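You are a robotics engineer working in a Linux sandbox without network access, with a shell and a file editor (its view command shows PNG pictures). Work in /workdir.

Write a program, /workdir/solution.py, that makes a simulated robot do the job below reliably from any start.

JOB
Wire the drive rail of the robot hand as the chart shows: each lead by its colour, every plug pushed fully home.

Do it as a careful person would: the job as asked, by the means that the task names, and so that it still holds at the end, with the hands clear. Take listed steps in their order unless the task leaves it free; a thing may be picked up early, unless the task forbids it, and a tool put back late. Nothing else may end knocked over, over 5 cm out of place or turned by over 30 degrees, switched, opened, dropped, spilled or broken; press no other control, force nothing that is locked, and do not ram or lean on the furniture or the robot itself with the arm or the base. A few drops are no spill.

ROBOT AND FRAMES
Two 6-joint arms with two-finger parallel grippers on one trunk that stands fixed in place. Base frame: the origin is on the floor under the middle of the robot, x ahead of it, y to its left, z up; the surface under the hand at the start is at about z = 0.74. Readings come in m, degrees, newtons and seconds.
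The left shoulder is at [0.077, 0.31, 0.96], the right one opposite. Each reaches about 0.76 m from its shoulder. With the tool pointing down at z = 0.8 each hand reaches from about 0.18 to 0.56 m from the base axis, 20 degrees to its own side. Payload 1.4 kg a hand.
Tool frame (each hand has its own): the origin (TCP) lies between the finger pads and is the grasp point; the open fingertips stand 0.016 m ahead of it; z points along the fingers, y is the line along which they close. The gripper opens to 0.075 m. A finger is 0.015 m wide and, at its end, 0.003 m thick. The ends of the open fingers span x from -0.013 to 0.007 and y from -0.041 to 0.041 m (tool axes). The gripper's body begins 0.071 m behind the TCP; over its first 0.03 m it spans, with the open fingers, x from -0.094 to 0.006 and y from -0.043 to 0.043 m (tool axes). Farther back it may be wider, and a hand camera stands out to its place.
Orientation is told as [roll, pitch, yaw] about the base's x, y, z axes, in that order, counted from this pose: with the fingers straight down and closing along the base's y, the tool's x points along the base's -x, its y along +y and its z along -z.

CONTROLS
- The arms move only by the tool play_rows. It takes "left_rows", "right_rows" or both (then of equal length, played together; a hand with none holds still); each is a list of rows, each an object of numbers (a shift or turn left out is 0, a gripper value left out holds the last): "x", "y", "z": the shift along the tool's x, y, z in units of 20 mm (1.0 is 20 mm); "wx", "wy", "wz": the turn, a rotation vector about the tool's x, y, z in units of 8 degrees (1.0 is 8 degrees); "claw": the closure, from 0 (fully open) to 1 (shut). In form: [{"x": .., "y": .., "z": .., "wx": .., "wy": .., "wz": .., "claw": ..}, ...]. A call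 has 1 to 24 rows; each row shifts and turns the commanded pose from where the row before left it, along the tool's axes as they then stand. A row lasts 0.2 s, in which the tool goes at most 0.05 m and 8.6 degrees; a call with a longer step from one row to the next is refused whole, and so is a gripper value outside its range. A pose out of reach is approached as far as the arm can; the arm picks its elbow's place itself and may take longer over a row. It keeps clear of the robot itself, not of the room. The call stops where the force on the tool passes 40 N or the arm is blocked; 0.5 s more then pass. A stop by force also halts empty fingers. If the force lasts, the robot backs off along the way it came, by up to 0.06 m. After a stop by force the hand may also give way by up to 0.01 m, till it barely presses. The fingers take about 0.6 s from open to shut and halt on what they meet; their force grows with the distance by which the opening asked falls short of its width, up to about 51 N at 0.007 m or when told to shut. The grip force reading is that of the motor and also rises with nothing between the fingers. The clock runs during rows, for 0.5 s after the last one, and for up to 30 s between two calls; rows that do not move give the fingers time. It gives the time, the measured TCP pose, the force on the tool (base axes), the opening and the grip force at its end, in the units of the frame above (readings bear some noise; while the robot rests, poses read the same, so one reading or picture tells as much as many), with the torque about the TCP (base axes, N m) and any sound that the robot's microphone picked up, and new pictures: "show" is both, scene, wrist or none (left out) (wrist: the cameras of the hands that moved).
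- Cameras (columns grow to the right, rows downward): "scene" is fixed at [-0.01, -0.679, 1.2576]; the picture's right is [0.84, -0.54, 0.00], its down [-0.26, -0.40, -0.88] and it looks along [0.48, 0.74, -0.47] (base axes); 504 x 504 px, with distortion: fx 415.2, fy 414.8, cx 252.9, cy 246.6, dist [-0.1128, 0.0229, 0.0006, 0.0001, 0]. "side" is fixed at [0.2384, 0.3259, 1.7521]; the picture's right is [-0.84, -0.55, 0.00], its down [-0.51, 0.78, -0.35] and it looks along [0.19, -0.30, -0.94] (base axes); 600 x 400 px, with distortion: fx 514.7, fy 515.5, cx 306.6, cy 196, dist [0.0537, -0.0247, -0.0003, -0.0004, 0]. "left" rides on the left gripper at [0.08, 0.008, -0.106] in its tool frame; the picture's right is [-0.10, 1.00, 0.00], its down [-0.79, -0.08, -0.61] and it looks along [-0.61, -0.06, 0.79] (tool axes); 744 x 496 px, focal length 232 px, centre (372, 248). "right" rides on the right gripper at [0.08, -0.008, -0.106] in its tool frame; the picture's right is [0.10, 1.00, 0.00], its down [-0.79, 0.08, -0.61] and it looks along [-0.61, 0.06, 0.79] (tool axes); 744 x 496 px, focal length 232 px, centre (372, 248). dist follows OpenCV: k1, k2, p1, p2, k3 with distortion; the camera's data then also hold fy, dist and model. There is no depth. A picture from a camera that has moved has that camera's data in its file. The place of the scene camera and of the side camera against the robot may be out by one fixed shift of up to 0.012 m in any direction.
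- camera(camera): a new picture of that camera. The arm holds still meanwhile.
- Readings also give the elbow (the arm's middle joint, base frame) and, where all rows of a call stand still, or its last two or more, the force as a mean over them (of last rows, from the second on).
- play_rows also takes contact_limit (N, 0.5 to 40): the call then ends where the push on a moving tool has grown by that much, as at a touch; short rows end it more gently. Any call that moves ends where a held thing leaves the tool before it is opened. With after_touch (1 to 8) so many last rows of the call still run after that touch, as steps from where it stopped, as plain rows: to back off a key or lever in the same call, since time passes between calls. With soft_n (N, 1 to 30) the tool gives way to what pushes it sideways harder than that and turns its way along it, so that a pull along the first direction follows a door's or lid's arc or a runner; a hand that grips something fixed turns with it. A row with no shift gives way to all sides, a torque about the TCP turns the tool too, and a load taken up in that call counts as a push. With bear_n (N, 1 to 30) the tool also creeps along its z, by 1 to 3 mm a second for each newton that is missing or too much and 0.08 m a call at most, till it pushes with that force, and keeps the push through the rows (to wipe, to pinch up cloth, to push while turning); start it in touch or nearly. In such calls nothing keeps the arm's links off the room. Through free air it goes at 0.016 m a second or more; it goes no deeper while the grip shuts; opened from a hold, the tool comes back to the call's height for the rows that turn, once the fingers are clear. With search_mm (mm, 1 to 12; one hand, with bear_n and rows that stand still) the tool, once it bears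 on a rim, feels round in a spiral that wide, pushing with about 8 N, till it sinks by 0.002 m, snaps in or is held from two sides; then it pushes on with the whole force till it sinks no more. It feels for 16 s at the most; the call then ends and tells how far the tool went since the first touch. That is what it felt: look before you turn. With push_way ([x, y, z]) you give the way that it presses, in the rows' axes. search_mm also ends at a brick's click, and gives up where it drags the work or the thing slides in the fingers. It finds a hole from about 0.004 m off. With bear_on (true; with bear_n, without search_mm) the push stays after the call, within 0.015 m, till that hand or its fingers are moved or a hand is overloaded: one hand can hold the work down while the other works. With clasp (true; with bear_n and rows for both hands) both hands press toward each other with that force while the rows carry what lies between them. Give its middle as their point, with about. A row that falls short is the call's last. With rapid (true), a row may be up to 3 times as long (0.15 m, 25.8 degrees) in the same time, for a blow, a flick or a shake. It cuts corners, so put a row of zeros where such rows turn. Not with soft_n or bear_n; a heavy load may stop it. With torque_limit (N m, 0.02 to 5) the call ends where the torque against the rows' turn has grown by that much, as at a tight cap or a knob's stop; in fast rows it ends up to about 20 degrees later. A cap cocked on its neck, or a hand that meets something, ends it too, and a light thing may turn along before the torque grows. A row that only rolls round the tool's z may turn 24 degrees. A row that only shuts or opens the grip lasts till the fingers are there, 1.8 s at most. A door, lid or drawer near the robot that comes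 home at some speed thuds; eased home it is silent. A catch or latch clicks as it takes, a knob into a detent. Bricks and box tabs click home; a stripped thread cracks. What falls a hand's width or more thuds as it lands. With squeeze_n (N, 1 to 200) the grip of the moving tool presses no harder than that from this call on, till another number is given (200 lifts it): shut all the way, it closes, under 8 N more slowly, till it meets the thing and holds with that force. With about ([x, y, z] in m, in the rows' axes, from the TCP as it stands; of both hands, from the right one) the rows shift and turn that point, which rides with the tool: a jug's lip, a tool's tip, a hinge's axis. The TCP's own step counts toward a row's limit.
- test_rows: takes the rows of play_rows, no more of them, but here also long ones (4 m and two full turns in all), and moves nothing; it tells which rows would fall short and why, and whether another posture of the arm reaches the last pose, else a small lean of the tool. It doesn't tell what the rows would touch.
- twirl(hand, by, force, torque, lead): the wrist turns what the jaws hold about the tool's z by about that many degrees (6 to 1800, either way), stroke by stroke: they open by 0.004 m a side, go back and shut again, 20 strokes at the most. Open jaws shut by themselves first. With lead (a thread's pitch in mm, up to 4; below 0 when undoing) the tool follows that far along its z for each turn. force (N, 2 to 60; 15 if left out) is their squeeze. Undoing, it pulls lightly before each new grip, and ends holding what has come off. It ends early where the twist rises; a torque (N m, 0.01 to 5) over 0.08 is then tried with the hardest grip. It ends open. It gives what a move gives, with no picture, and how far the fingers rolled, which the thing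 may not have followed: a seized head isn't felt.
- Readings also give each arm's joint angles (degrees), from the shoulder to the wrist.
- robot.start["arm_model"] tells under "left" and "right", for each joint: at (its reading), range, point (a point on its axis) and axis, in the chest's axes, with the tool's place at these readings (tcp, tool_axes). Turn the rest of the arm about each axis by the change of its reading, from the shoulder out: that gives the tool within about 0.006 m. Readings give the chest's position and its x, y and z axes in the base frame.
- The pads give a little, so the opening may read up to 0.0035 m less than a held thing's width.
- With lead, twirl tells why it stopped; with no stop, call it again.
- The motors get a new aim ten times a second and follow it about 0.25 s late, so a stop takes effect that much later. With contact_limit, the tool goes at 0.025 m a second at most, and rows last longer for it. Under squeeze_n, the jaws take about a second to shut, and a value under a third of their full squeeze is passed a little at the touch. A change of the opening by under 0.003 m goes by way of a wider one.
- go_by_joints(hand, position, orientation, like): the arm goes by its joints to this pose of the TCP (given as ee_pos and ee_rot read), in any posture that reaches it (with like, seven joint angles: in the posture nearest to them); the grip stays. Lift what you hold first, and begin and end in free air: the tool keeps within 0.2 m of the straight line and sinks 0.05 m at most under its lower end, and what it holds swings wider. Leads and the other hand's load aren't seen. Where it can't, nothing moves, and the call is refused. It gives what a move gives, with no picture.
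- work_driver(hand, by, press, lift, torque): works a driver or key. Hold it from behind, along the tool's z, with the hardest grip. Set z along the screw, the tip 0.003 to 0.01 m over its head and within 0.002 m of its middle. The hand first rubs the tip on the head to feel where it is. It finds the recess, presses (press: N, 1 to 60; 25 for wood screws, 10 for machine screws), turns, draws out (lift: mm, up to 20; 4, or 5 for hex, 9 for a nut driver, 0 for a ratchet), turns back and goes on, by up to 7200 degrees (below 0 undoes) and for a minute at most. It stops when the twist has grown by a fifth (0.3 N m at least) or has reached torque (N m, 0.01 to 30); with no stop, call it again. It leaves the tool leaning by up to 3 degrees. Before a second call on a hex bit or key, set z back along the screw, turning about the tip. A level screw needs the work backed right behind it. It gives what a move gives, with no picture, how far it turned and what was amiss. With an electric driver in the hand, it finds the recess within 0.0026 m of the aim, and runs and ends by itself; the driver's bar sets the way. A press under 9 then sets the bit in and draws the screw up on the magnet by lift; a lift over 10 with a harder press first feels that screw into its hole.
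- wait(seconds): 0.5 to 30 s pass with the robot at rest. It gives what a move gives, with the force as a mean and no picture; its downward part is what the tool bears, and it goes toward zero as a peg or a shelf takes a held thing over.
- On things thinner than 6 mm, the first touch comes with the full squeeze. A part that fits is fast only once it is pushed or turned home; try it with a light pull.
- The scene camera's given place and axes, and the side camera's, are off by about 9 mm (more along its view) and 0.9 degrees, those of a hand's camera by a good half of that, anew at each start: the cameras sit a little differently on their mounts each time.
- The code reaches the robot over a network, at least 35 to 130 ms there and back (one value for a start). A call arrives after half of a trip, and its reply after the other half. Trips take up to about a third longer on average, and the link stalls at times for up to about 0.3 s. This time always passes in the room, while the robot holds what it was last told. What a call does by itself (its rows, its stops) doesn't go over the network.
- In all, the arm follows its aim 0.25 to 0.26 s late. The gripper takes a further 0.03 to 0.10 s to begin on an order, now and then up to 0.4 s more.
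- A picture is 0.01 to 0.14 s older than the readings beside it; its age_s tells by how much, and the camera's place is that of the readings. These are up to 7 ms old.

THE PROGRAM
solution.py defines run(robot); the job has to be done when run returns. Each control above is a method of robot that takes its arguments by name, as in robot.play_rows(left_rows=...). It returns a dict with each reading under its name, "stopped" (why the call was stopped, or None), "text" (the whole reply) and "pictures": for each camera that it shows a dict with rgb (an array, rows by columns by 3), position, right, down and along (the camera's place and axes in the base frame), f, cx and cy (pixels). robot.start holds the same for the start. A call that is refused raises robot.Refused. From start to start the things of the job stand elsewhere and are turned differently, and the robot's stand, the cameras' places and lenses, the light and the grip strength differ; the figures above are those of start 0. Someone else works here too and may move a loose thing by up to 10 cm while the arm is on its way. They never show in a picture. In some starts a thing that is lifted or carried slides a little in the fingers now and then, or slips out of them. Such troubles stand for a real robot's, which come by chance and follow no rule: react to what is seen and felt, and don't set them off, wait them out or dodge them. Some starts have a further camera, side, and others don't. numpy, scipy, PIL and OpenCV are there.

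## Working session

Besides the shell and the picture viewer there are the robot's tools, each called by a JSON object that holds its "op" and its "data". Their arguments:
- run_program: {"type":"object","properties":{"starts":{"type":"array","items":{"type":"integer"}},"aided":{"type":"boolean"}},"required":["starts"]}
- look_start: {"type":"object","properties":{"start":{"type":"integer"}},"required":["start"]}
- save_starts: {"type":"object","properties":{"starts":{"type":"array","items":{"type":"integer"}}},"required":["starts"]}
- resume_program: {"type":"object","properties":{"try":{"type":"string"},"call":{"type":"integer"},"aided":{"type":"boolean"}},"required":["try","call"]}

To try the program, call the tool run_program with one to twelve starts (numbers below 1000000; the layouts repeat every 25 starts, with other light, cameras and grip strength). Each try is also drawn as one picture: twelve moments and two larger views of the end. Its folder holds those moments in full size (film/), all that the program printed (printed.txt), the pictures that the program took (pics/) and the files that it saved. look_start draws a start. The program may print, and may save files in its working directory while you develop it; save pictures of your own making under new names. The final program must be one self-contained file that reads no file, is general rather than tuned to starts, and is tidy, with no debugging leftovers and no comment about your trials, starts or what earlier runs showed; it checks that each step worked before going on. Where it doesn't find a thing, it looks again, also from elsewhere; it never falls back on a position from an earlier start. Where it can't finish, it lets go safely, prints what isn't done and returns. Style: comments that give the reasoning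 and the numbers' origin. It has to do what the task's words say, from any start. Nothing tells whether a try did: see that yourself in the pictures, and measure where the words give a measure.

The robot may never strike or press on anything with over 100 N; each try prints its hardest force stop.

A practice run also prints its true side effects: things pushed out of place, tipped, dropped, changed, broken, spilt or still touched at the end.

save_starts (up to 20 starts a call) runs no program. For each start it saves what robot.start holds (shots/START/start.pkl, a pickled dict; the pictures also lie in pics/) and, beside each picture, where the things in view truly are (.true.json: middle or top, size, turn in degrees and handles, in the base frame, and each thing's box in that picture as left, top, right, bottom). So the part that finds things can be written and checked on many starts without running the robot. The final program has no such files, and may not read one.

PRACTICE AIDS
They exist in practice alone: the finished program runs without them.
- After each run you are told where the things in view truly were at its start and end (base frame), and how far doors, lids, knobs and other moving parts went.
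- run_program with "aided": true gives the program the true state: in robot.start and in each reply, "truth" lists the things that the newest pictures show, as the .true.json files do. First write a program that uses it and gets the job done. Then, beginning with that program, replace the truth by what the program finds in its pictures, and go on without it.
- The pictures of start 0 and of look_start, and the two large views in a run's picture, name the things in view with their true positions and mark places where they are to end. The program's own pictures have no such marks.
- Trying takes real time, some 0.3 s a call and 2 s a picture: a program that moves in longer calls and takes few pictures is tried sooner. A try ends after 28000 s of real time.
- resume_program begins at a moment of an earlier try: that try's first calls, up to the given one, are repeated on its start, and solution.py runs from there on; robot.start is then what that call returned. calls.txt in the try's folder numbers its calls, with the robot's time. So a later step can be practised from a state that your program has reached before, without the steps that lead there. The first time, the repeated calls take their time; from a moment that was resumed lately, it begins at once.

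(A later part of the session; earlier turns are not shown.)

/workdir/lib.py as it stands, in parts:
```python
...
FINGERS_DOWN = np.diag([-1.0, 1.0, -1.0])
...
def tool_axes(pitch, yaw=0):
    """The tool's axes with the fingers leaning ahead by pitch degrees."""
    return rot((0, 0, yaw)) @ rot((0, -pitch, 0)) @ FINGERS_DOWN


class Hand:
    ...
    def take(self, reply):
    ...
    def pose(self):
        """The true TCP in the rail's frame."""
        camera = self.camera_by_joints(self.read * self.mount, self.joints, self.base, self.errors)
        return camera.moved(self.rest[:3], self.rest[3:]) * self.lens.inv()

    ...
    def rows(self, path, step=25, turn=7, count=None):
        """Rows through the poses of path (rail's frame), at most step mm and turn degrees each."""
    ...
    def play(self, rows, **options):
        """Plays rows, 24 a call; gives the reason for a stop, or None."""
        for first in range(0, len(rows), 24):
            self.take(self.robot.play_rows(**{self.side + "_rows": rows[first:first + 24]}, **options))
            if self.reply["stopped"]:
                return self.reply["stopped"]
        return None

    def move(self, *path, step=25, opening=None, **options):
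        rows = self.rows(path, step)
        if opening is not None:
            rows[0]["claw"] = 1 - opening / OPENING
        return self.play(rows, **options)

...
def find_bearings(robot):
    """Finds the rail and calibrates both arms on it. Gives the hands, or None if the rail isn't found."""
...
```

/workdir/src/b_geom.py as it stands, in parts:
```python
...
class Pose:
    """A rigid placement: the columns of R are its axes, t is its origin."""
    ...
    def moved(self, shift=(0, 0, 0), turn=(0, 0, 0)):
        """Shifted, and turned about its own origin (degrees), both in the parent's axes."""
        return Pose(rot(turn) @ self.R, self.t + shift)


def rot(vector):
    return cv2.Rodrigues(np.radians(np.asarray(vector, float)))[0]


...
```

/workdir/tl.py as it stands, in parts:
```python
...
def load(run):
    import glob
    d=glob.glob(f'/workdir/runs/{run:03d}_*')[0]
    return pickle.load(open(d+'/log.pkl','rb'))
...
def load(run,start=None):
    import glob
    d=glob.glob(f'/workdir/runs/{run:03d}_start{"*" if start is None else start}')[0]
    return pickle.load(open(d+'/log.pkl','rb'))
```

```bash
cd /workdir && cat src/d_plug.py src/f_hand.py exp4.py dbg.py sheet.py tl.py build.sh
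```

```text
# ---------------------------------------------------------------- plugs

# A plug's frame: the origin is the middle of its body's front, x points along the nose, z up.
BODY, BOOT, AXIS_Z, CORD = 26, 10, 7, 1.9      # lengths, the axis' height when it lies, the cord's radius
NOSE = {"red": 10, "yellow": 14, "blue": 14, "green": 13}
WIDTH = {"red": 13.5, "yellow": 13.5, "blue": 13.5, "green": 15.7}


def ring(x, radius):
    angle = np.linspace(0, 2 * np.pi, 24, endpoint=False)
    return np.c_[np.full(24, x), radius * np.cos(angle), radius * np.sin(angle)]


def body_points(colour):
    """Points whose hull is the body: a rounded 26 x 15.7 x 14 box for the bus, else a rounded cylinder."""
    arc = np.radians([0, 45, 90])
    if colour != "green":
        return np.vstack([ring(side * (BODY / 2 - 1.2 + 1.2 * np.sin(a)) - BODY / 2,
                               WIDTH[colour] / 2 - 1.2 + 1.2 * np.cos(a)) for side in (-1, 1) for a in arc])
    corner = np.array([(np.cos(a) * np.cos(b), np.sin(a) * np.cos(b), np.sin(b)) for a in arc for b in arc])
    corner = np.array([BODY / 2, WIDTH[colour] / 2, AXIS_Z]) - 1.8 + 1.8 * corner
    return np.vstack([corner * signs for signs in np.mgrid[-1:2:2, -1:2:2, -1:2:2].reshape(3, -1).T]) - [BODY / 2, 0, 0]


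BODIES = {colour: body_points(colour) for colour in HUES}
BOOT_POINTS = np.vstack([ring(-BODY, 3.8), ring(-BODY - BOOT, 2.5)])


def outline(view, colour, pose):
    """Points (in the plug's frame) along the plug's outline in this view, and the outward normals there."""
    parts = []
    for points in (BODIES[colour], BOOT_POINTS):
        uv = view.project(pose(points)).astype(np.float32)
        hull = cv2.convexHull(uv, returnPoints=False)[:, 0]
        hull = np.r_[hull, hull[0]]
        steps = np.diff(uv[hull], axis=0)
        run = np.r_[0, np.cumsum(norm(steps))]
        at = np.linspace(0, run[-1], int(np.clip(run[-1], 16, 130)), endpoint=False)
        side = np.searchsorted(run, at, "right") - 1
        on = np.transpose([np.interp(at, run, c) for c in points[hull].T])
        parts.append((on, steps[side, ::-1] * [1, -1] / norm(steps[side])[:, None], uv[hull]))
    points, normals = [], []
    for (on, normal, _), (_, _, other) in zip(parts, parts[::-1]):
        free = np.array([cv2.pointPolygonTest(other, tuple(p), True) < -1 for p in view.project(pose(on))])
        free &= on[:, 0] > 0.2 - BODY - BOOT        # the boot's end runs on into the cord
        points.append(on[free])
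        normals.append(normal[free])
    return np.vstack(points), np.vstack(normals)


def colour_edges(view, colour, uv, normals, reach):
    """Where the colour ends along each normal, within reach pixels; gives the places and which were found."""
    along = np.arange(-reach - 3, reach + 3.01, 0.5)
    line = uv[:, None] + along[:, None] * normals[:, None]
    total = np.cumsum(sample(view.tint(colour), line), 1)
    k = np.arange(6, len(along) - 6)
    drop = (total[:, k - 1] - total[:, k - 6] - total[:, k + 5] + total[:, k]) / 5
    best = k[(drop - 0.1 * (along[k] / reach) ** 2).argmax(1)]
    # Between pixels: the share of the inner colour in the mix, summed across the edge.
    cut = sample(view.rgb, line)[np.arange(len(uv))[:, None], best[:, None] + np.arange(-4, 5)]
    inner, outer = cut[:, :1], cut[:, -1:]
    share = np.clip(((cut - outer) * (inner - outer)).sum(2) / (norm(inner - outer) ** 2 + 1e-3), 0, 1)
    place = along[best] - 2.25 + 0.5 * share.sum(1)
    return uv + place[:, None] * normals, (drop.max(1) > 0.4) & view.inside(line).all(1)


def fit_plug(views, colour, guess, spread, reaches=(6, 4, 2.5, 1.5, 1.5)):
    """Fits the plug's outline. spread: the trust in the guess (3 x mm, 3 x degrees, in the plug's axes).

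    Gives the pose and the share of the outline that lies on an edge of the colour.
    """
    weight = 1 / np.array(spread, float)
    middle = Pose(t=(BODY / 2, 0, 0))       # turning about the body's middle keeps shifts and turns apart
    x, share = np.zeros(6), 0

    def placed(x):
        return guess * middle.inv() * Pose(rot(x[3:]), x[:3]) * middle

    for reach in reaches:
        marks, count = [], 0
        for view in views:
            points, normals = outline(view, colour, placed(x))
            edges, found = colour_edges(view, colour, view.project(placed(x)(points)), normals, reach)
            marks.append((view, points[found], normals[found], edges[found]))
            count += len(points)

        def misses(x):
            pose = placed(x)
            return np.concatenate([((v.project(pose(p)) - e) * n).sum(1) for v, p, n, e in marks])

        for _ in range(3):
            miss = misses(x)
            slope = np.array([(misses(x + step) - miss) / 0.01 for step in 0.01 * np.eye(6)]).T
            trust = 1 / (1 + (miss / (0.3 * reach)) ** 2) / 0.8 ** 2    # neighbouring points err alike
            x -= np.linalg.solve(slope.T * trust @ slope + np.diag(weight ** 2),
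                                 slope.T @ (trust * miss) + weight ** 2 * x)
        share = (abs(misses(x)) < 0.8).sum() / count
    return placed(x), share

# ---------------------------------------------------------------- the hands

FINGERS_DOWN = np.diag([-1.0, 1.0, -1.0])
OPENING = 75
# The outline of a finger's end (tool x, outward from its pad, tool z), from the front slope round to the back.
FINGER_END = np.array([(-16.7, 0, 4), (-4.4, 0, 16), (6, 0, 16), (6, 2.7, 16), (5.6, 5.2, 4)])


def tool_axes(pitch, yaw=0):
    """The tool's axes with the fingers leaning ahead by pitch degrees."""
    return rot((0, 0, yaw)) @ rot((0, -pitch, 0)) @ FINGERS_DOWN


class Hand:
    """One arm. Its readings are off by constant joint offsets, which the pictures of the rail reveal."""

    def __init__(self, robot, side):
        self.robot, self.side = robot, side
        self.model = robot.start["arm_model"][side]
        self.chest = 1000 * np.array(robot.start["chest position"])
        self.take(robot.start)
        self.mount = self.read.inv() * View(robot.start["pictures"][side]).read    # camera in the tool, as told
        self.lens = self.mount      # the same as seen from the fingertips
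        self.errors = np.zeros(12)  # six joint offsets, the mount's shift and turn
        self.base = Pose()          # the base frame in the rail's frame
        self.rest = np.zeros(6)     # what the last picture showed beyond these errors
        self.white = (1, 1, 1)

    def take(self, reply):
        self.reply = reply
        turn = Rotation.from_euler("xyz", reply[self.side + "_ee_rot"], degrees=True).as_matrix()
        self.read = Pose(turn @ FINGERS_DOWN, 1000 * np.array(reply[self.side + "_ee_pos"]))
        self.width = 1000 * reply[self.side + "_grip_width"]
        self.force = np.array(reply[self.side + "_ft_force"])
        self.joints = []            # a point on each joint's axis and that axis, as they stand now
        link = Pose(t=self.chest)
        for angle, at, point, axis in zip(reply[self.side + "_joint angles"], self.model["at"],
                                          1000 * np.array(self.model["point"]), np.array(self.model["axis"])):
            if axis.any():
                self.joints.append((link(point), link.R @ axis))
                turn = rot(axis * (angle - at))
                link = link * Pose(turn, point - turn @ point)

    def camera_by_joints(self, read, joints, base, errors):
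        pose = read * Pose(rot(errors[9:]), errors[6:9])
        for (point, axis), offset in zip(joints[::-1], errors[5::-1]):
            turn = rot(axis * offset)
            pose = Pose(turn, point - turn @ point) * pose
        return base * pose

    @property
    def pose(self):
        """The true TCP in the rail's frame."""
        camera = self.camera_by_joints(self.read * self.mount, self.joints, self.base, self.errors)
        return camera.moved(self.rest[:3], self.rest[3:]) * self.lens.inv()

    def look(self):
        """A picture, placed by the rail's print where that shows, else by the joints."""
        view = View(self.robot.camera(camera=self.side)["pictures"][self.side], self.white)
        guess = self.camera_by_joints(view.read, self.joints, self.base, self.errors)
        view.pose, view.agree = follow_rail(view, guess, (2, 0.4))
        if view.agree >= 8:
            self.rest = np.r_[view.pose.t - guess.t, turn_of(view.pose.R @ guess.R.T)]
        else:
            view.pose = guess.moved(self.rest[:3], self.rest[3:])
        return view

    def find_fingers(self, views):
        """Places the camera against the open fingers: they are dark in all views, the ground behind is not."""
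        view = views[0]
        grey = np.max([v.grey for v in views], 0)
        points, normals = [], []
        for side in (1, -1):
            corners = FINGER_END * [1, side, 1] + [0, side * OPENING / 2, 0]
            for a, b, count in zip(corners, corners[1:], (10, 10, 4, 16)):
                step = np.diff(view.project([a, b], self.mount), axis=0)[0]
                points += [a + (b - a) * (k + 0.5) / count for k in range(count)]
                normals += [side * step[::-1] * [1, -1] / norm(step)] * count
        points, normals = np.array(points), np.array(normals)
        ground = np.median(sample(grey, view.project(points[None], self.mount) + 20 * normals))
        grey = cv2.GaussianBlur(np.minimum(grey, ground), (0, 0), 0.7)
        shift = np.zeros(3)
        for step, count, gap in ((1, 13, 1.5), (0.25, 6, 1), (0.08, 4, 1)):
            shifts = shift + step * np.mgrid[(slice(-count, count + 1),) * 3].reshape(3, -1).T
            uv = view.project(points - shifts[:, None], self.mount)
            shift = shifts[(sample(grey, uv + gap * normals) - sample(grey, uv - gap * normals)).mean(1).argmax()]
        self.lens = self.mount.moved(shift)

    def rows(self, path, step=25, turn=7, count=None):
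        """Rows through the poses of path (rail's frame), at most step mm and turn degrees each."""
        rows, here, axes = [], self.pose, self.read.R
        for goal in path:
            shift, spin = (goal.t - here.t) @ self.base.R, turn_of(goal.R @ here.R.T) @ self.base.R
            n = count or int(max(1, np.ceil(norm(shift) / step), np.ceil(norm(spin) / turn)))
            for _ in range(n):
                rows.append(dict(zip(("x", "y", "z", "wx", "wy", "wz"),
                                     map(float, np.r_[shift @ axes / 20, spin @ axes / 8] / n))))
                axes = rot(spin / n) @ axes
            here = goal
        return rows

    def play(self, rows, **options):
        """Plays rows, 24 a call; gives the reason for a stop, or None."""
        for first in range(0, len(rows), 24):
            self.take(self.robot.play_rows(**{self.side + "_rows": rows[first:first + 24]}, **options))
            if self.reply["stopped"]:
                return self.reply["stopped"]
        return None

    def move(self, *path, step=25, opening=None, **options):
        rows = self.rows(path, step)
        if opening is not None:
            rows[0]["claw"] = 1 - opening / OPENING
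        return self.play(rows, **options)

    def settle(self, goal, within=0.7, tries=5):
        """Friction leaves the arm up to 2 mm short, so the rest is asked for again until it is there."""
        for _ in range(tries):
            if norm(goal.t - self.pose.t) < within and norm(turn_of(goal.R @ self.pose.R.T)) < 0.8:
                break
            if self.move(goal):
                break

    def grip(self, opening, **options):
        self.play([{"claw": 1 - opening / OPENING}], **options)


def calibrate(hands, sightings):
    """Fits the base's place and each arm's errors to sightings: (hand, its joints, a placed view)."""
    def parts(x):
        return Pose(rot((0, 0, x[3])), x[:3]), dict(zip(hands, x[4:].reshape(-1, 12)))

    # Sizes of the errors: the task names up to 6 degrees at the hand with only some mm, so most of it
    # is in the wrist, and 5 mm and half a degree for the mount.
    usual = np.tile([1, 1, 1, 3, 3, 3, 4, 4, 4, 0.5, 0.5, 0.5], len(hands))

    def misses(x):
        base, errors = parts(x)
        out = [x[4:] / usual, [(x[2] + TABLE_Z) / 5]]
        for hand, joints, view in sightings:
            pose = hand.camera_by_joints(view.read, joints, base, errors[hand])
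            out += [(pose.t - view.pose.t) / 0.7, turn_of(pose.R @ view.pose.R.T) / 0.15]
        return np.concatenate(out)

    view = sightings[0][2]
    fit = least_squares(misses, np.r_[view.pose.t - view.read.t, np.zeros(1 + 12 * len(hands))], diff_step=None)
    base, errors = parts(fit.x)
    for hand in hands:
        hand.base, hand.errors, hand.rest = base, errors[hand], np.zeros(6)


def table_white(view):
    """The table's colour before the rail, scaled to a mean of one."""
    x, y = np.mgrid[-20:-200:-4, 0:-700:-4]
    uv = view.project(np.stack([x, y, 0 * x], -1))
    colour = np.median(sample(view.rgb, uv)[view.inside(uv) & (uv[..., 1] < 200)], 0)
    return colour / colour.mean()


def find_bearings(robot):
    """Finds the rail and calibrates both arms on it. Gives the hands, or None if the rail isn't found."""
    hands = [Hand(robot, "left"), Hand(robot, "right")]
    fingers = {hand: [View(robot.start["pictures"][hand.side])] for hand in hands}
    sightings = []
    # In the base frame: x, the left hand's y, z and the lean. The right hand keeps 400 mm beside it.
    for x, y, z, pitch in ((400, 220, 890, 35), (400, 340, 860, 30), (310, 380, 920, 8), (310, 220, 930, 8),
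                           (310, 70, 920, 8), (400, 100, 860, 30)):
        goals = [hand.base * Pose(tool_axes(pitch), (x, y - 400 * k, z)) for k, hand in enumerate(hands)]
        count = max(len(hand.rows([goal], 40)) for hand, goal in zip(hands, goals))
        rows = {hand.side + "_rows": hand.rows([goal], count=count) + [{"claw": 0}]
                for hand, goal in zip(hands, goals)}
        reply = robot.play_rows(**rows, show="wrist")
        for hand in hands:
            hand.take(reply)
            view = View(reply["pictures"][hand.side])
            fingers[hand].append(view)
            guess = hand.camera_by_joints(view.read, hand.joints, hand.base, hand.errors)
            view.pose, agree = follow_rail(view, guess, (8, 2), (9, 6, 2))
            if agree < 20:
                view.pose, agree = search_rail(view)
            if agree >= 20:
                view.pose, agree = follow_rail(view, view.pose, (20, 4), (2,))
                sightings.append((hand, hand.joints, view))
        if sightings:
            calibrate(hands, sightings)
    for hand in hands:
        views = [view for owner, _, view in sightings if owner is hand]
        if len(views) < 2:
            return None
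        hand.white = table_white(max(views, key=lambda v: v.pose.t[2]))
        hand.find_fingers(fingers[hand])
    return hands
def truth_plugs(hand):
    out=[]
    for t in hand.reply['truth']:
        if 'plug' in t['name']:
            c=t['name'].split()[0]; L=BODY+BOOT+NOSE[c]
            out.append((c,hand.base*Pose(rot((0,0,t['yaw']+90)),1000*np.array(t['centre']))*Pose(t=(L/2-NOSE[c],0,0))))
    return out
def say(h,s): print(f"{h.reply['time_s']:.0f} {s}: pose {h.pose.t} {tang(h.pose)} read {h.read.t} F {h.force} w {h.width:.1f} rest {h.rest} {h.reply['stopped'] or ''}")
def one(h,colour,plug,u,mode):
    PITCH=35
    yaw=ang(plug)[2]
    heel=np.array([6,0,16.])
    def grasp(plug,lift):
        R=tool_axes(PITCH,ang(plug)[2]); p=plug([-20,0,0]); p[2]=lift
        return Pose(R,p-R@heel)
    h.move(h.pose.moved((0,0,max(0,110-h.pose.t[2]))),grasp(plug,100),opening=30)
    h.move(grasp(plug,25)); v=h.look(); say(h,'hover')
    p2,sh=fit_plug([v],colour,plug,(5,5,.7,1,1.5,8)); print(' plug',plug.t,p2.t,ang(p2),sh,v.agree); draw(v,colour,p2,'hover'); plug=p2
    h.settle(grasp(plug,8)); v=h.look(); say(h,'low')
    p2,sh=fit_plug([v],colour,plug,(5,5,.7,1,1.5,8)); print(' plug',p2.t,ang(p2),sh,v.agree); draw(v,colour,p2,'low'); plug=p2
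    h.settle(grasp(plug,1.5)); say(h,'down'); print(' heel',h.pose(heel))
    h.grip(0); say(h,'shut'); v=h.look()
    p2,sh=fit_plug([v],colour,plug,(1,3,.7,1,2,4)); print(' plug',p2.t,ang(p2),sh,v.agree); draw(v,colour,p2,'shut'); held=h.pose.inv()*p2
    def hold(name):
        nonlocal held
        v=h.look(); p,sh=fit_plug([v],colour,h.pose*held,(.7,1,1.5,1,4,1),(3,2,1.5,1.5)); held=h.pose.inv()*p
        say(h,name); print('  plug',p.t,ang(p),'tip',p([NOSE[colour],0,0])-[0,-u,SOCKET_Z],'held',held.t,ang(Pose(tool_axes(PITCH))*held),f'{sh:.2f}',v.agree); draw(v,colour,p,name,extra=[(0,-u,SOCKET_Z)])
    h.move(h.pose.moved((0,0,35)),step=12); hold('lifted')
    at=lambda gap: Pose(t=(-NOSE[colour]-gap,-u,SOCKET_Z))*held.inv()
    h.move(at(30),step=15); hold('before')
    h.settle(at(4)); hold('near')
    for i in range(3):
        h.move(at(3)); say(h,'  step'); print('    off',at(3).t-h.pose.t)
    hold('near2')
    if mode=='plain':
        for i in range(7):
            h.play(h.rows([h.pose.moved((3.5,0,0))])+[{},{}]); hold(f'push{i}'); print('   ',[l for l in h.reply['text'].split('\n') if not l.startswith(('left','right','chest','time'))])
    else:
        way=list(map(float,np.array([1,0,0])@h.base.R@h.read.R))
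        h.play([{}]*5,bear_n=18,search_mm=3,push_way=way); print('   ',[l for l in h.reply['text'].split('\n') if not l.startswith(('left','right','chest','time'))]); hold('searched')
    h.grip(21); hold('open')
    h.move(h.pose.moved((-25,0,25)),h.pose.moved((-60,0,70)))
    v=h.look(); p,sh=fit_plug([v],colour,Pose(t=(0,-u,SOCKET_Z)),(5,.3,.3,1,1,1)); print('  end',p.t,sh); draw(v,colour,p,'end')
def run(robot):
    L,R=find_bearings(robot)
    print(L.base.t,ang(L.base),L.errors,L.lens.t-L.mount.t,L.white,R.errors,R.lens.t-R.mount.t)
    L.take(robot.start|{k:v for k,v in L.reply.items() if k!='truth'}); P=truth_plugs(L)
    one(L,*P[4],151,'plain')
    L.move(Pose(tool_axes(30),(-150,0,150)))
    one(R,*P[9],427,'search')
    robot.camera(camera='scene')

# ---- development only
import pickle
np.set_printoptions(suppress=True, linewidth=200, precision=1)
LOG = []
def ang(P): return Rotation.from_matrix(P.R).as_euler('xyz', degrees=True)
def tang(P): return Rotation.from_matrix(P.R @ FINGERS_DOWN).as_euler('xyz', degrees=True)
def draw(view, colour, pose, name, size=(110, 90), k=4, extra=()):
    im = cv2.resize(np.clip((view.rgb/255)**.75*280, 0, 255).astype(np.uint8), None, fx=k, fy=k, interpolation=cv2.INTER_CUBIC)
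    pts, _ = outline(view, colour, pose)
    for p in view.project(pose(pts[::2])): cv2.circle(im, tuple(np.round(p*k+(k-1)/2).astype(int)), 1, (255, 0, 255), -1)
    cv2.drawMarker(im, tuple(np.round(view.project(pose([NOSE[colour], 0, 0]))*k+(k-1)/2).astype(int)), (255, 255, 255), 0, 8)
    for e in extra: cv2.drawMarker(im, tuple(np.round(view.project(e)*k+(k-1)/2).astype(int)), (0, 255, 255), 1, 8)
    c = view.project(pose([-10, 0, 0])); x0 = int(np.clip(c[0]-size[0]/2, 0, 744-size[0]))*k; y0 = int(np.clip(c[1]-size[1]/2, 0, 496-size[1]))*k
    im = im[y0:y0+size[1]*k, x0:x0+size[0]*k][::-1, ::-1, ::-1].copy()
    cv2.putText(im, name, (4, 14), 0, .5, (255, 255, 255), 1)
    LOG.append(im); cv2.imwrite(f'd{len(LOG):03d}.png', im)
import sys,glob,cv2,numpy as np
# sheet.py run start first last [cols] [scale]
a=sys.argv; d=sorted(glob.glob(f'runs/{int(a[1]):03d}_start{a[2]}'))[0]
ims=[cv2.imread(f) for f in sorted(glob.glob(d+'/d[0-9]*.png'))[int(a[3])-1:int(a[4])]]
c=int(a[5]) if len(a)>5 else 5; s=float(a[6]) if len(a)>6 else .8
ims=[cv2.resize(i,(int(440*s),int(360*s)),interpolation=cv2.INTER_AREA) for i in ims]
while len(ims)%c: ims.append(ims[0]*0)
cv2.imwrite('v/a.png',np.vstack([np.hstack(ims[i:i+c]) for i in range(0,len(ims),c)]))
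import pickle,cv2,numpy as np
from scipy.spatial.transform import Rotation as Rot
def load(run):
    import glob
    d=glob.glob(f'/workdir/runs/{run:03d}_*')[0]
    return pickle.load(open(d+'/log.pkl','rb'))
def pics(log): return [dict(p[2]['pictures'][p[1]],cam=p[1],truth=p[2].get('truth')) for p in log if p[0]=='pic']
def camR(p):
    R=np.array([p['right'],p['down'],p['along']]).T
    u,s,vt=np.linalg.svd(R); return u@vt
def proj(X,R,t,f=231.6,c=(371.5,247.5)):
    Y=(X-t)@R
    return f*Y[...,:2]/Y[...,2:]+c
def ray(uv,R,f=231.6,c=(371.5,247.5)):
    uv=np.asarray(uv,float); d=np.concatenate([(uv-c)/f,np.ones(uv.shape[:-1]+(1,))],-1); return d@R.T
def up(p): return np.ascontiguousarray(p['rgb'][::-1,::-1,::-1])
def load(run,start=None):
    import glob
    d=glob.glob(f'/workdir/runs/{run:03d}_start{"*" if start is None else start}')[0]
    return pickle.load(open(d+'/log.pkl','rb'))
#!/bin/bash
# build.sh [extra files]: library parts -> lib.py; with extra files -> solution.py
cd /workdir; cat src/*.py > lib.py
if [ $# -gt 0 ]; then cat lib.py "$@" > solution.py; fi
```

```bash
cd /workdir && ls runs/006_start4 runs/006_start4/film | head -80 && python3 sheet.py 6 4 1 30 5 0.8 && cat runs/006_start4/calls.txt | head -80
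```

```text
runs/006_start4:
calls.txt
d001.png
d002.png
d003.png
d004.png
d005.png
d006.png
d007.png
d008.png
d009.png
d010.png
d011.png
d012.png
d013.png
d014.png
d015.png
d016.png
d017.png
d018.png
d019.png
d020.png
d021.png
d022.png
d023.png
d024.png
d025.png
d026.png
film
film.png
pics
printed.txt
solution.py

runs/006_start4/film:
00_0s.png
01_10s.png
02_22s.png
03_28s.png
04_33s.png
05_45s.png
06_52s.png
07_62s.png
08_69s.png
09_74s.png
10_98s.png
11_98s.png
1 2.0 s play_rows
2 10.2 s play_rows
3 12.2 s play_rows
4 14.5 s play_rows
5 16.7 s play_rows
6 19.2 s play_rows
7 21.9 s play_rows
8 23.1 s play_rows
9 23.2 s camera
10 24.1 s play_rows
11 24.2 s camera
12 25.1 s play_rows
13 25.9 s play_rows
14 26.7 s play_rows
15 27.6 s play_rows
16 27.7 s camera
17 29.2 s play_rows
18 29.2 s camera
19 31.2 s play_rows
20 31.2 s camera
21 32.4 s play_rows
22 33.2 s play_rows
23 34.0 s play_rows
24 34.0 s camera
25 34.9 s play_rows
26 35.7 s play_rows
27 36.5 s play_rows
28 36.6 s camera
29 37.9 s play_rows
30 38.0 s camera
31 39.3 s play_rows
32 39.4 s camera
33 40.7 s play_rows
34 40.8 s camera
35 42.1 s play_rows
36 42.2 s camera
37 43.5 s play_rows
38 43.6 s camera
39 44.9 s play_rows
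40 45.0 s camera
41 46.3 s play_rows
42 46.4 s camera
43 47.5 s play_rows
44 47.6 s camera
45 49.3 s play_rows
46 49.4 s camera
47 51.6 s play_rows
48 54.3 s play_rows
49 55.7 s play_rows
50 55.8 s camera
51 56.8 s play_rows
52 57.5 s play_rows
53 58.3 s play_rows
54 59.1 s play_rows
55 59.9 s play_rows
56 60.0 s camera
57 61.0 s play_rows
58 61.8 s play_rows
59 62.6 s play_rows
60 63.4 s play_rows
61 64.2 s play_rows
62 65.2 s play_rows
63 65.2 s camera
64 66.6 s play_rows
65 66.7 s camera
66 68.8 s play_rows
67 68.9 s camera
68 70.1 s play_rows
69 71.0 s play_rows
70 71.8 s play_rows
71 72.6 s play_rows
72 73.3 s play_rows
73 73.4 s camera
74 74.4 s play_rows
75 75.2 s play_rows
76 76.0 s play_rows
77 76.0 s camera
78 94.5 s play_rows
79 94.6 s camera
80 95.8 s play_rows
```

View /workdir/v/a.png

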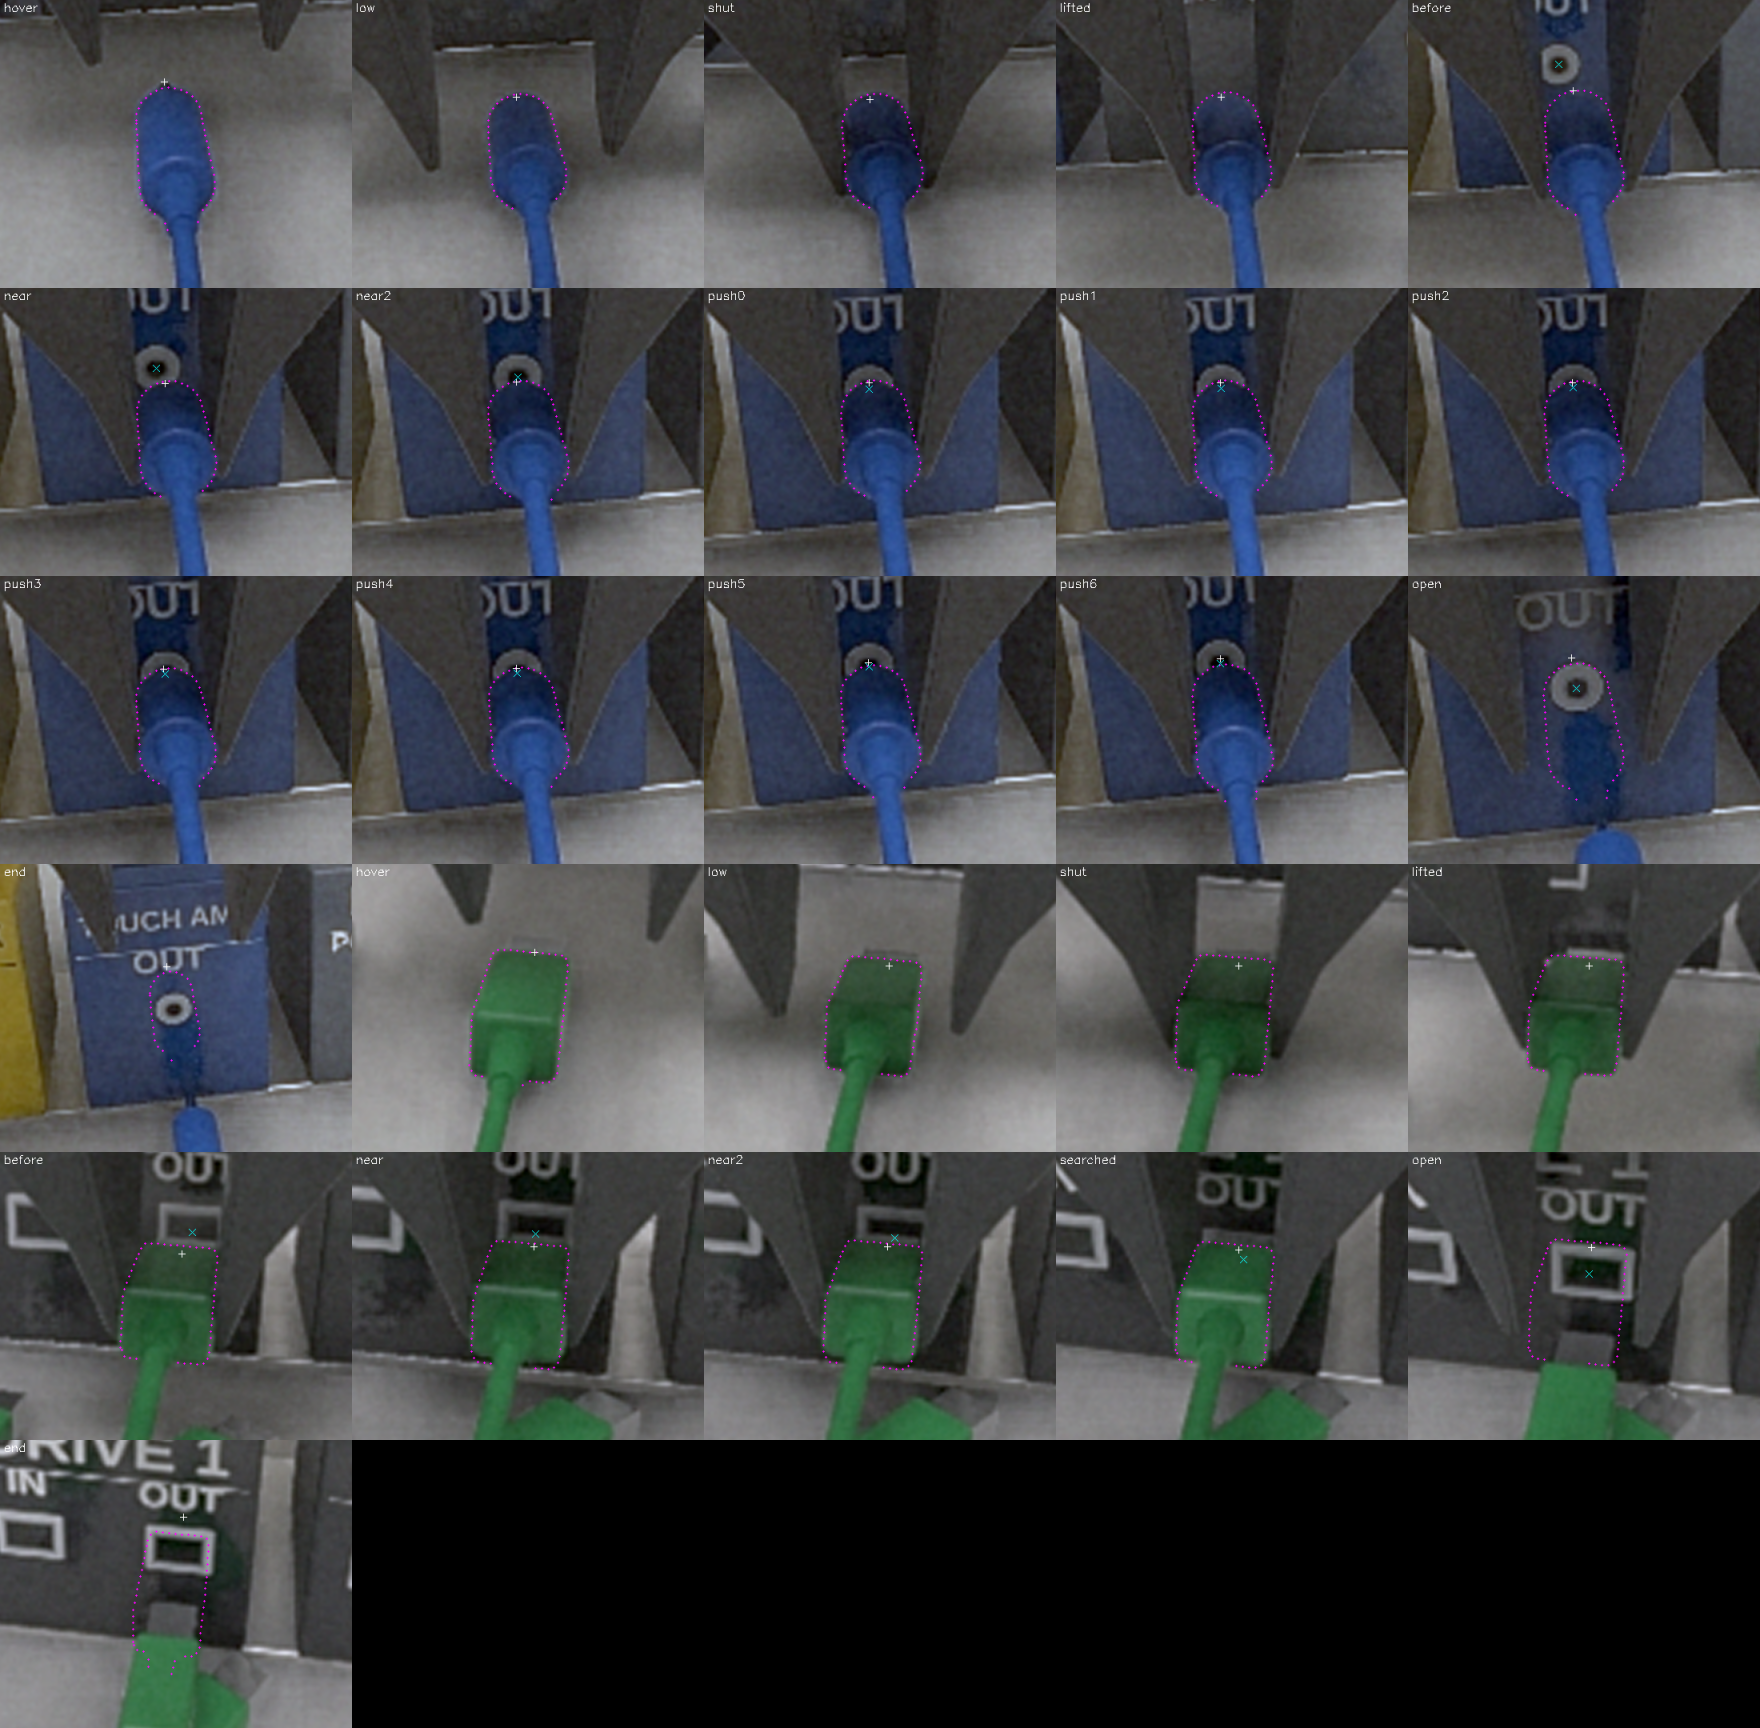

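```bash
cd /workdir && python3 -c "
import pickle,numpy as np
s=pickle.load(open('shots/4/start.pkl','rb'))
for k,v in s.items():
    if k not in('pictures','text'): print(k,v)
print(s['text'][:1500])
"; head -c 900 shots/4/pics/*left*.true.json
```

```text
stopped None
time_s 0.0
left_ee_pos [0.2844, 0.177, 1.0217]
left_ee_rot [0.1, -0.3, -0.2]
left_ft_force [-0.2, -0.2, -0.5]
left_ft_torque [-0.01, -0.02, 0.01]
left_grip_width 0.0749
left_grasp_force 0.1
left_joint angles [24.7, 5.5, 0.0, 89.3, 85.0, 90.2, 24.5]
left_elbow [0.101, 0.281, 1.223]
right_ee_pos [0.2556, -0.0976, 1.0143]
right_ee_rot [0.1, -0.2, 0.2]
right_ft_force [0.3, -0.6, -0.1]
right_ft_torque [0.0, -0.01, -0.03]
right_grip_width 0.0749
right_grasp_force 0.0
right_joint angles [40.3, 9.4, 0.0, 86.5, 83.9, 90.1, 40.0]
right_elbow [0.1081, -0.259, 1.22]
chest position [-0.0001, 0.0, 0.96]
chest axes [[1.0, 0.0, 0.0], [0.0, 1.0, 0.0], [0.0, 0.0, 1.0]]
arm_model {'left': {'at': [24.75, 5.48, 0.0, 89.3, 84.99, 90.2, 24.54], 'range': [[-148.0, 173.0], [-88.0, 118.0], [0.0, 0.0], [2.0, 175.0], [-88.0, 88.0], [2.0, 178.0], [-118.0, 118.0]], 'point': [[0.06, 0.3, -0.0409], [0.0782, 0.2916, 0.0], [0.0782, 0.2916, 0.0], [0.101, 0.2811, 0.2628], [0.3273, 0.1768, 0.3022], [0.3635, 0.1601, 0.2283], [0.3278, 0.1767, 0.1929]], 'axis': [[0.0, 0.0, -1.0], [0.4186, 0.9082, 0.0], [0.0, 0.0, 0.0], [0.4186, 0.9082, 0.0], [0.4186, 0.9082, 0.0], [0.9082, -0.4186, 0.0041], [-0.0051, -0.0014, 1.0]], 'slides': [False, False, False, False, False, False, False], 'tcp': [0.2844, 0.177, 0.0617], 'tool_axes': [[-1.0, 0.0036, -0.0051], [0.0036, 1.0, 0.0014], [0.0051, 0.0014, -1.0]]}, 'right': {'at': [40.25, 9.44, 0.0, 86.49, 83.89, 90.07, 40.03], 'range': [[-148.0, 173.0], [-88.0, 118.0], [0.0, 0.0], [2.0, 175.0], [-88.0, 88.0], [2.0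, 178.0], [-118.0, 118.0]], 'point': [[0.06, -0.3, -0.0409], [0.0752, -0.2871, 0.0], [0.0752, -0.2871, 0.0], [0.1083, -0.2591, 0.2604], [0.299, -0.0976, 0.2948], [0.3293, -0.0719, 0.2209], [0.2993, -0.0974, 0.1855]], 'axis': [[0.0, 0.0, 1.0], [-0.6462, 0.7632, 0.0], [0.0, 0.0, 0.0], [-0.6462, 0.7632, 0.0], [-0.6462, 0.7632, 0.0], [-0.7632, -0.6462, -0.0031], [0.0031, 0.0011, -1.0]], 'slides': [False, False, False, False, False, False, False], 'tcp': [0.2557, -0.0975, 0.0544], 'tool_axes': [[-1.0, -0.0038, -0.0031], [-0.0039, 1.0, 0.0011], [0.0031, 0.0011, -1.0]]}}
time_s: 0.0
left_ee_pos: [0.2844, 0.177, 1.0217]
left_ee_rot: [0.1, -0.3, -0.2]
left_ft_force: [-0.2, -0.2, -0.5]
left_ft_torque: [-0.01, -0.02, 0.01]
left_grip_width: 0.0749
left_grasp_force: 0.1
left_joint angles: [24.7, 5.5, 0.0, 89.3, 85.0, 90.2, 24.5]
left_elbow: [0.101, 0.281, 1.223]
right_ee_pos: [0.2556, -0.0976, 1.0143]
right_ee_rot: [0.1, -0.2, 0.2]
right_ft_force: [0.3, -0.6, -0.1]
right_ft_torque: [0.0, -0.01, -0.03]
right_grip_width: 0.0749
right_grasp_force: 0.0
right_joint angles: [40.3, 9.4, 0.0, 86.5, 83.9, 90.1, 40.0]
right_elbow: [0.1081, -0.259, 1.22]
chest position: [-0.0001, 0.0, 0.96]
chest axes: [[1.0, 0.0, 0.0], [0.0, 1.0, 0.0], [0.0, 0.0, 1.0]]
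{"time_s": 0.0, "things": [{"name": "red lead", "centre": [0.348, 0.41, 0.743], "corners": [[0.28, 0.394, 0.742], [0.432, 0.382, 0.747], [0.435, 0.43, 0.747], [0.28, 0.429, 0.742]], "top_z": 0.747, "box": [483, 101, 538, 205]}, {"name": "red plug", "centre": [0.456, 0.429, 0.747], "size": [0.014, 0.014, 0.046], "yaw": -93.0, "tilt": 90, "foot_top_z": [0.74, 0.754], "box": [501, 203, 513, 224]}, {"name": "red plug", "centre": [0.453, 0.381, 0.747], "size": [0.014, 0.014, 0.046], "yaw": -93.0, "tilt": 90, "foot_top_z": [0.74, 0.754], "box": [476, 205, 487, 226]}, {"name": "yellow lead", "centre": [0.275, 0.216, 0.743], "corners": [[0.214, 0.23, 0.742], [0.215, 0.195, 0.742], [0.355, 0.199, 0.747], [0.351, 0.246, 0.747]], "top_z": 0.747, "box": [364, 63, 411, 177]}, {"name": "yellow plug", "centre": [0.374, 0.248, 0.747], "size": [0.014, 0.014, 0.05], "yaw": -85.0, "tilt": 90, "foot_top_z":
```

```bash
cd /workdir && cat > exp5.py <<'EOF'
class Spy:
    """logs calls and tracks the commanded pose"""
    def __init__(s,robot):
        s.r=robot; s.start=robot.start; s.log=[]; s.tag=''
        s.C={k:Pose(Rotation.from_euler('xyz',robot.start[k+'_ee_rot'],degrees=True).as_matrix()@FINGERS_DOWN,1000*np.array(robot.start[k+'_ee_pos'])) for k in('left','right')}
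    def note(s,kind,rep): s.log.append((s.tag,kind,{k:(c.R,c.t) for k,c in s.C.items()},{k:v for k,v in rep.items() if k!='pictures'})); return rep
    def play_rows(s,**kw):
        for k in s.C:
            for r in kw.get(k+'_rows',[]):
                s.C[k]=s.C[k]*Pose(rot([8*r.get(a,0) for a in('wx','wy','wz')]),[20*r.get(a,0) for a in 'xyz'])
        return s.note('play',s.r.play_rows(**kw))
    def camera(s,**kw): return s.note('cam',s.r.camera(**kw))
    def wait(s,**kw): return s.note('wait',s.r.wait(**kw))
def jac(h):
    return np.array([np.r_[np.cross(a,h.read.t-p)*np.pi/180,a] for p,a in h.joints]).T
def nudge(h,dq,extra=0):
    C=h.robot.C[h.side]; tw=jac(h)@dq
    row=dict(zip(("x","y","z","wx","wy","wz"),map(float,np.r_[tw[:3]@C.R/20,tw[3:]@C.R/8])))
    h.play([row]+[{}]*extra)
def run(robot):
    spy=Spy(robot); L,R=find_bearings(spy); cams=[]
    def look(h):
        v=h.look(); cams.append((len(spy.log)-1,v.pose.R,v.pose.t,v.read.R,v.read.t,v.agree,h.rest.copy()))
    h=L; h.move(Pose(tool_axes(35),(-60,-115,60)),opening=12)
    spy.tag='wait'; h.take(spy.wait(seconds=1)); look(h)
    step=np.array([.12,.12,.12,.4,.4,.4])
    for k,sg in enumerate([1]*14+[-1]*28+[1]*14):
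        spy.tag='step'; nudge(h,step*sg*[1,1,1,-1,1,1])
        if k%7==6: spy.tag='wait'; h.take(spy.wait(seconds=1)); look(h)
    rng=np.random.default_rng(0); tot=np.zeros(6)
    for k in range(20):
        new=step*rng.uniform(-9,9,6); spy.tag='rand'; nudge(h,new-tot); tot=new
        spy.tag='wait'; h.take(spy.wait(seconds=.5))
        if k%2: look(h)
    spy.tag='goto'; h.move(Pose(tool_axes(35),(-25,-172,45)),opening=0); look(h)
    for k,sg in enumerate([1]*14+[-1]*14):
        spy.tag='push'; h.play(h.rows([h.pose.moved((2.5*sg,0,0))])+[{}])
        if k%2: look(h)
    pickle.dump((spy.log,cams,robot.start['arm_model'],[(h.base.R,h.base.t,h.errors,h.mount.R,h.mount.t,h.lens.t) for h in(L,R)]),open('log5.pkl','wb'))
    print(spy.log[-1][3]['text']); print([l for l in spy.log if l[1]=='cam'][-1][3]['text'])
EOF
./build.sh dbg.py exp5.py
```

```text
(no output)
```

{"op": "run_program", "data": {"starts": [4]}}

```text
start 4: the program crashed; ended at 84 s after 84 calls; force stops 0; side effects: none; picture: runs/007_start4/film.png
truly, at the start (base frame, m): red lead middle [0.348, 0.41, 0.743]; red plug middle [0.456, 0.429, 0.747], turned -93.0 degrees; red plug middle [0.453, 0.381, 0.747], turned -93.0 degrees; yellow lead middle [0.275, 0.216, 0.743]; yellow plug middle [0.374, 0.248, 0.747], turned -85.0 degrees; yellow plug middle [0.378, 0.201, 0.747], turned -85.0 degrees; blue lead middle [0.325, 0.116, 0.743]; blue plug middle [0.418, 0.149, 0.747], turned -85.0 degrees; blue plug middle [0.422, 0.101, 0.747], turned -84.0 degrees; green lead middle [0.354, 0.034, 0.743]; green plug middle [0.441, 0.048, 0.747], turned -97.0 degrees; green plug middle [0.436, 0.001, 0.747], turned -97.0 degrees; green lead middle [0.282, -0.083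, 0.743]; green plug middle [0.368, -0.062, 0.747], turned -92.0 degrees; green plug middle [0.366, -0.11, 0.747], turned -92.0 degrees; green lead middle [0.326, -0.185, 0.743]
truly, at the end (base frame, m): red lead middle [0.348, 0.41, 0.743]; red plug middle [0.456, 0.429, 0.747], turned -93.0 degrees; red plug middle [0.453, 0.381, 0.747], turned -93.0 degrees; yellow lead middle [0.275, 0.216, 0.743]; yellow plug middle [0.374, 0.248, 0.747], turned -85.0 degrees; yellow plug middle [0.378, 0.201, 0.747], turned -85.0 degrees; blue lead middle [0.325, 0.116, 0.743]; blue plug middle [0.418, 0.149, 0.747], turned -85.0 degrees; blue plug middle [0.422, 0.101, 0.747], turned -84.0 degrees; green lead middle [0.354, 0.034, 0.743]; green plug middle [0.441, 0.048, 0.747], turned -97.0 degrees; green plug middle [0.436, 0.001, 0.747], turned -97.0 degrees; green lead middle [0.282, -0.083, 0.743]; green plug middle [0.368, -0.062, 0.747], turned -92.0 degrees; green plug middle [0.366, -0.11, 0.747], turned -92.0 degrees; green lead middle [0.326, -0.185, 0.743]
Traceback (most recent call last):
  File "solution.py", line 603, in run
    new=step*rng.uniform(-9,9,6); spy.tag='rand'; nudge(h,new-tot); tot=new
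                                                  ~~~~~^^^^^^^^^^^
  File "solution.py", line 590, in nudge
    h.play([row]+[{}]*extra)
    ~~~~~~^^^^^^^^^^^^^^^^^^
  File "solution.py", line 467, in play
    self.take(self.robot.play_rows(**{self.side + "_rows": rows[first:first + 24]}, **options))
              ~~~~~~~~~~~~~~~~~~~~^^^^^^^^^^^^^^^^^^^^^^^^^^^^^^^^^^^^^^^^^^^^^^^^^^^^^^^^^^^^
  File "solution.py", line 582, in play_rows
    return s.note('play',s.r.play_rows(**kw))
                         ~~~~~~~~~~~~~^^^^^^
Refused: row 1 steps farther than a row can; nothing moved
```

```bash
cd /workdir && sed -i 's/step\*rng.uniform(-9,9,6)/step*rng.uniform(-7,7,6)/; s/    h.play(\[row\]+\[{}\]\*extra)/    n=1+int(norm(tw[3:])>8); h.play([{k:v\/n for k,v in row.items()}]*n+[{}]*extra)/' exp5.py && ./build.sh dbg.py exp5.py
```

```text
(no output)
```

{"op": "run_program", "data": {"starts": [4]}}

```text
start 4: the program ran to its end; ended at 152 s after 175 calls; force stops 0; side effects: none; picture: runs/008_start4/film.png
truly, at the start (base frame, m): red lead middle [0.348, 0.41, 0.743]; red plug middle [0.456, 0.429, 0.747], turned -93.0 degrees; red plug middle [0.453, 0.381, 0.747], turned -93.0 degrees; yellow lead middle [0.275, 0.216, 0.743]; yellow plug middle [0.374, 0.248, 0.747], turned -85.0 degrees; yellow plug middle [0.378, 0.201, 0.747], turned -85.0 degrees; blue lead middle [0.325, 0.116, 0.743]; blue plug middle [0.418, 0.149, 0.747], turned -85.0 degrees; blue plug middle [0.422, 0.101, 0.747], turned -84.0 degrees; green lead middle [0.354, 0.034, 0.743]; green plug middle [0.441, 0.048, 0.747], turned -97.0 degrees; green plug middle [0.436, 0.001, 0.747], turned -97.0 degrees; green lead middle [0.282, -0.083, 0.743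]; green plug middle [0.368, -0.062, 0.747], turned -92.0 degrees; green plug middle [0.366, -0.11, 0.747], turned -92.0 degrees; green lead middle [0.326, -0.185, 0.743]
truly, at the end (base frame, m): red lead middle [0.348, 0.41, 0.743]; red plug middle [0.456, 0.429, 0.747], turned -93.0 degrees; red plug middle [0.453, 0.381, 0.747], turned -93.0 degrees; yellow lead middle [0.275, 0.216, 0.743]; yellow plug middle [0.374, 0.248, 0.747], turned -85.0 degrees; yellow plug middle [0.378, 0.201, 0.747], turned -85.0 degrees; blue lead middle [0.325, 0.116, 0.743]; blue plug middle [0.418, 0.149, 0.747], turned -85.0 degrees; blue plug middle [0.422, 0.101, 0.747], turned -84.0 degrees; green lead middle [0.354, 0.034, 0.743]; green plug middle [0.441, 0.048, 0.747], turned -97.0 degrees; green plug middle [0.436, 0.001, 0.747], turned -97.0 degrees; green lead middle [0.282, -0.083, 0.743]; green plug middle [0.368, -0.062, 0.747], turned -92.0 degrees; green plug middle [0.366, -0.11, 0.747], turned -92.0 degrees; green lead middle [0.326, -0.185, 0.743]
taken
taken
```

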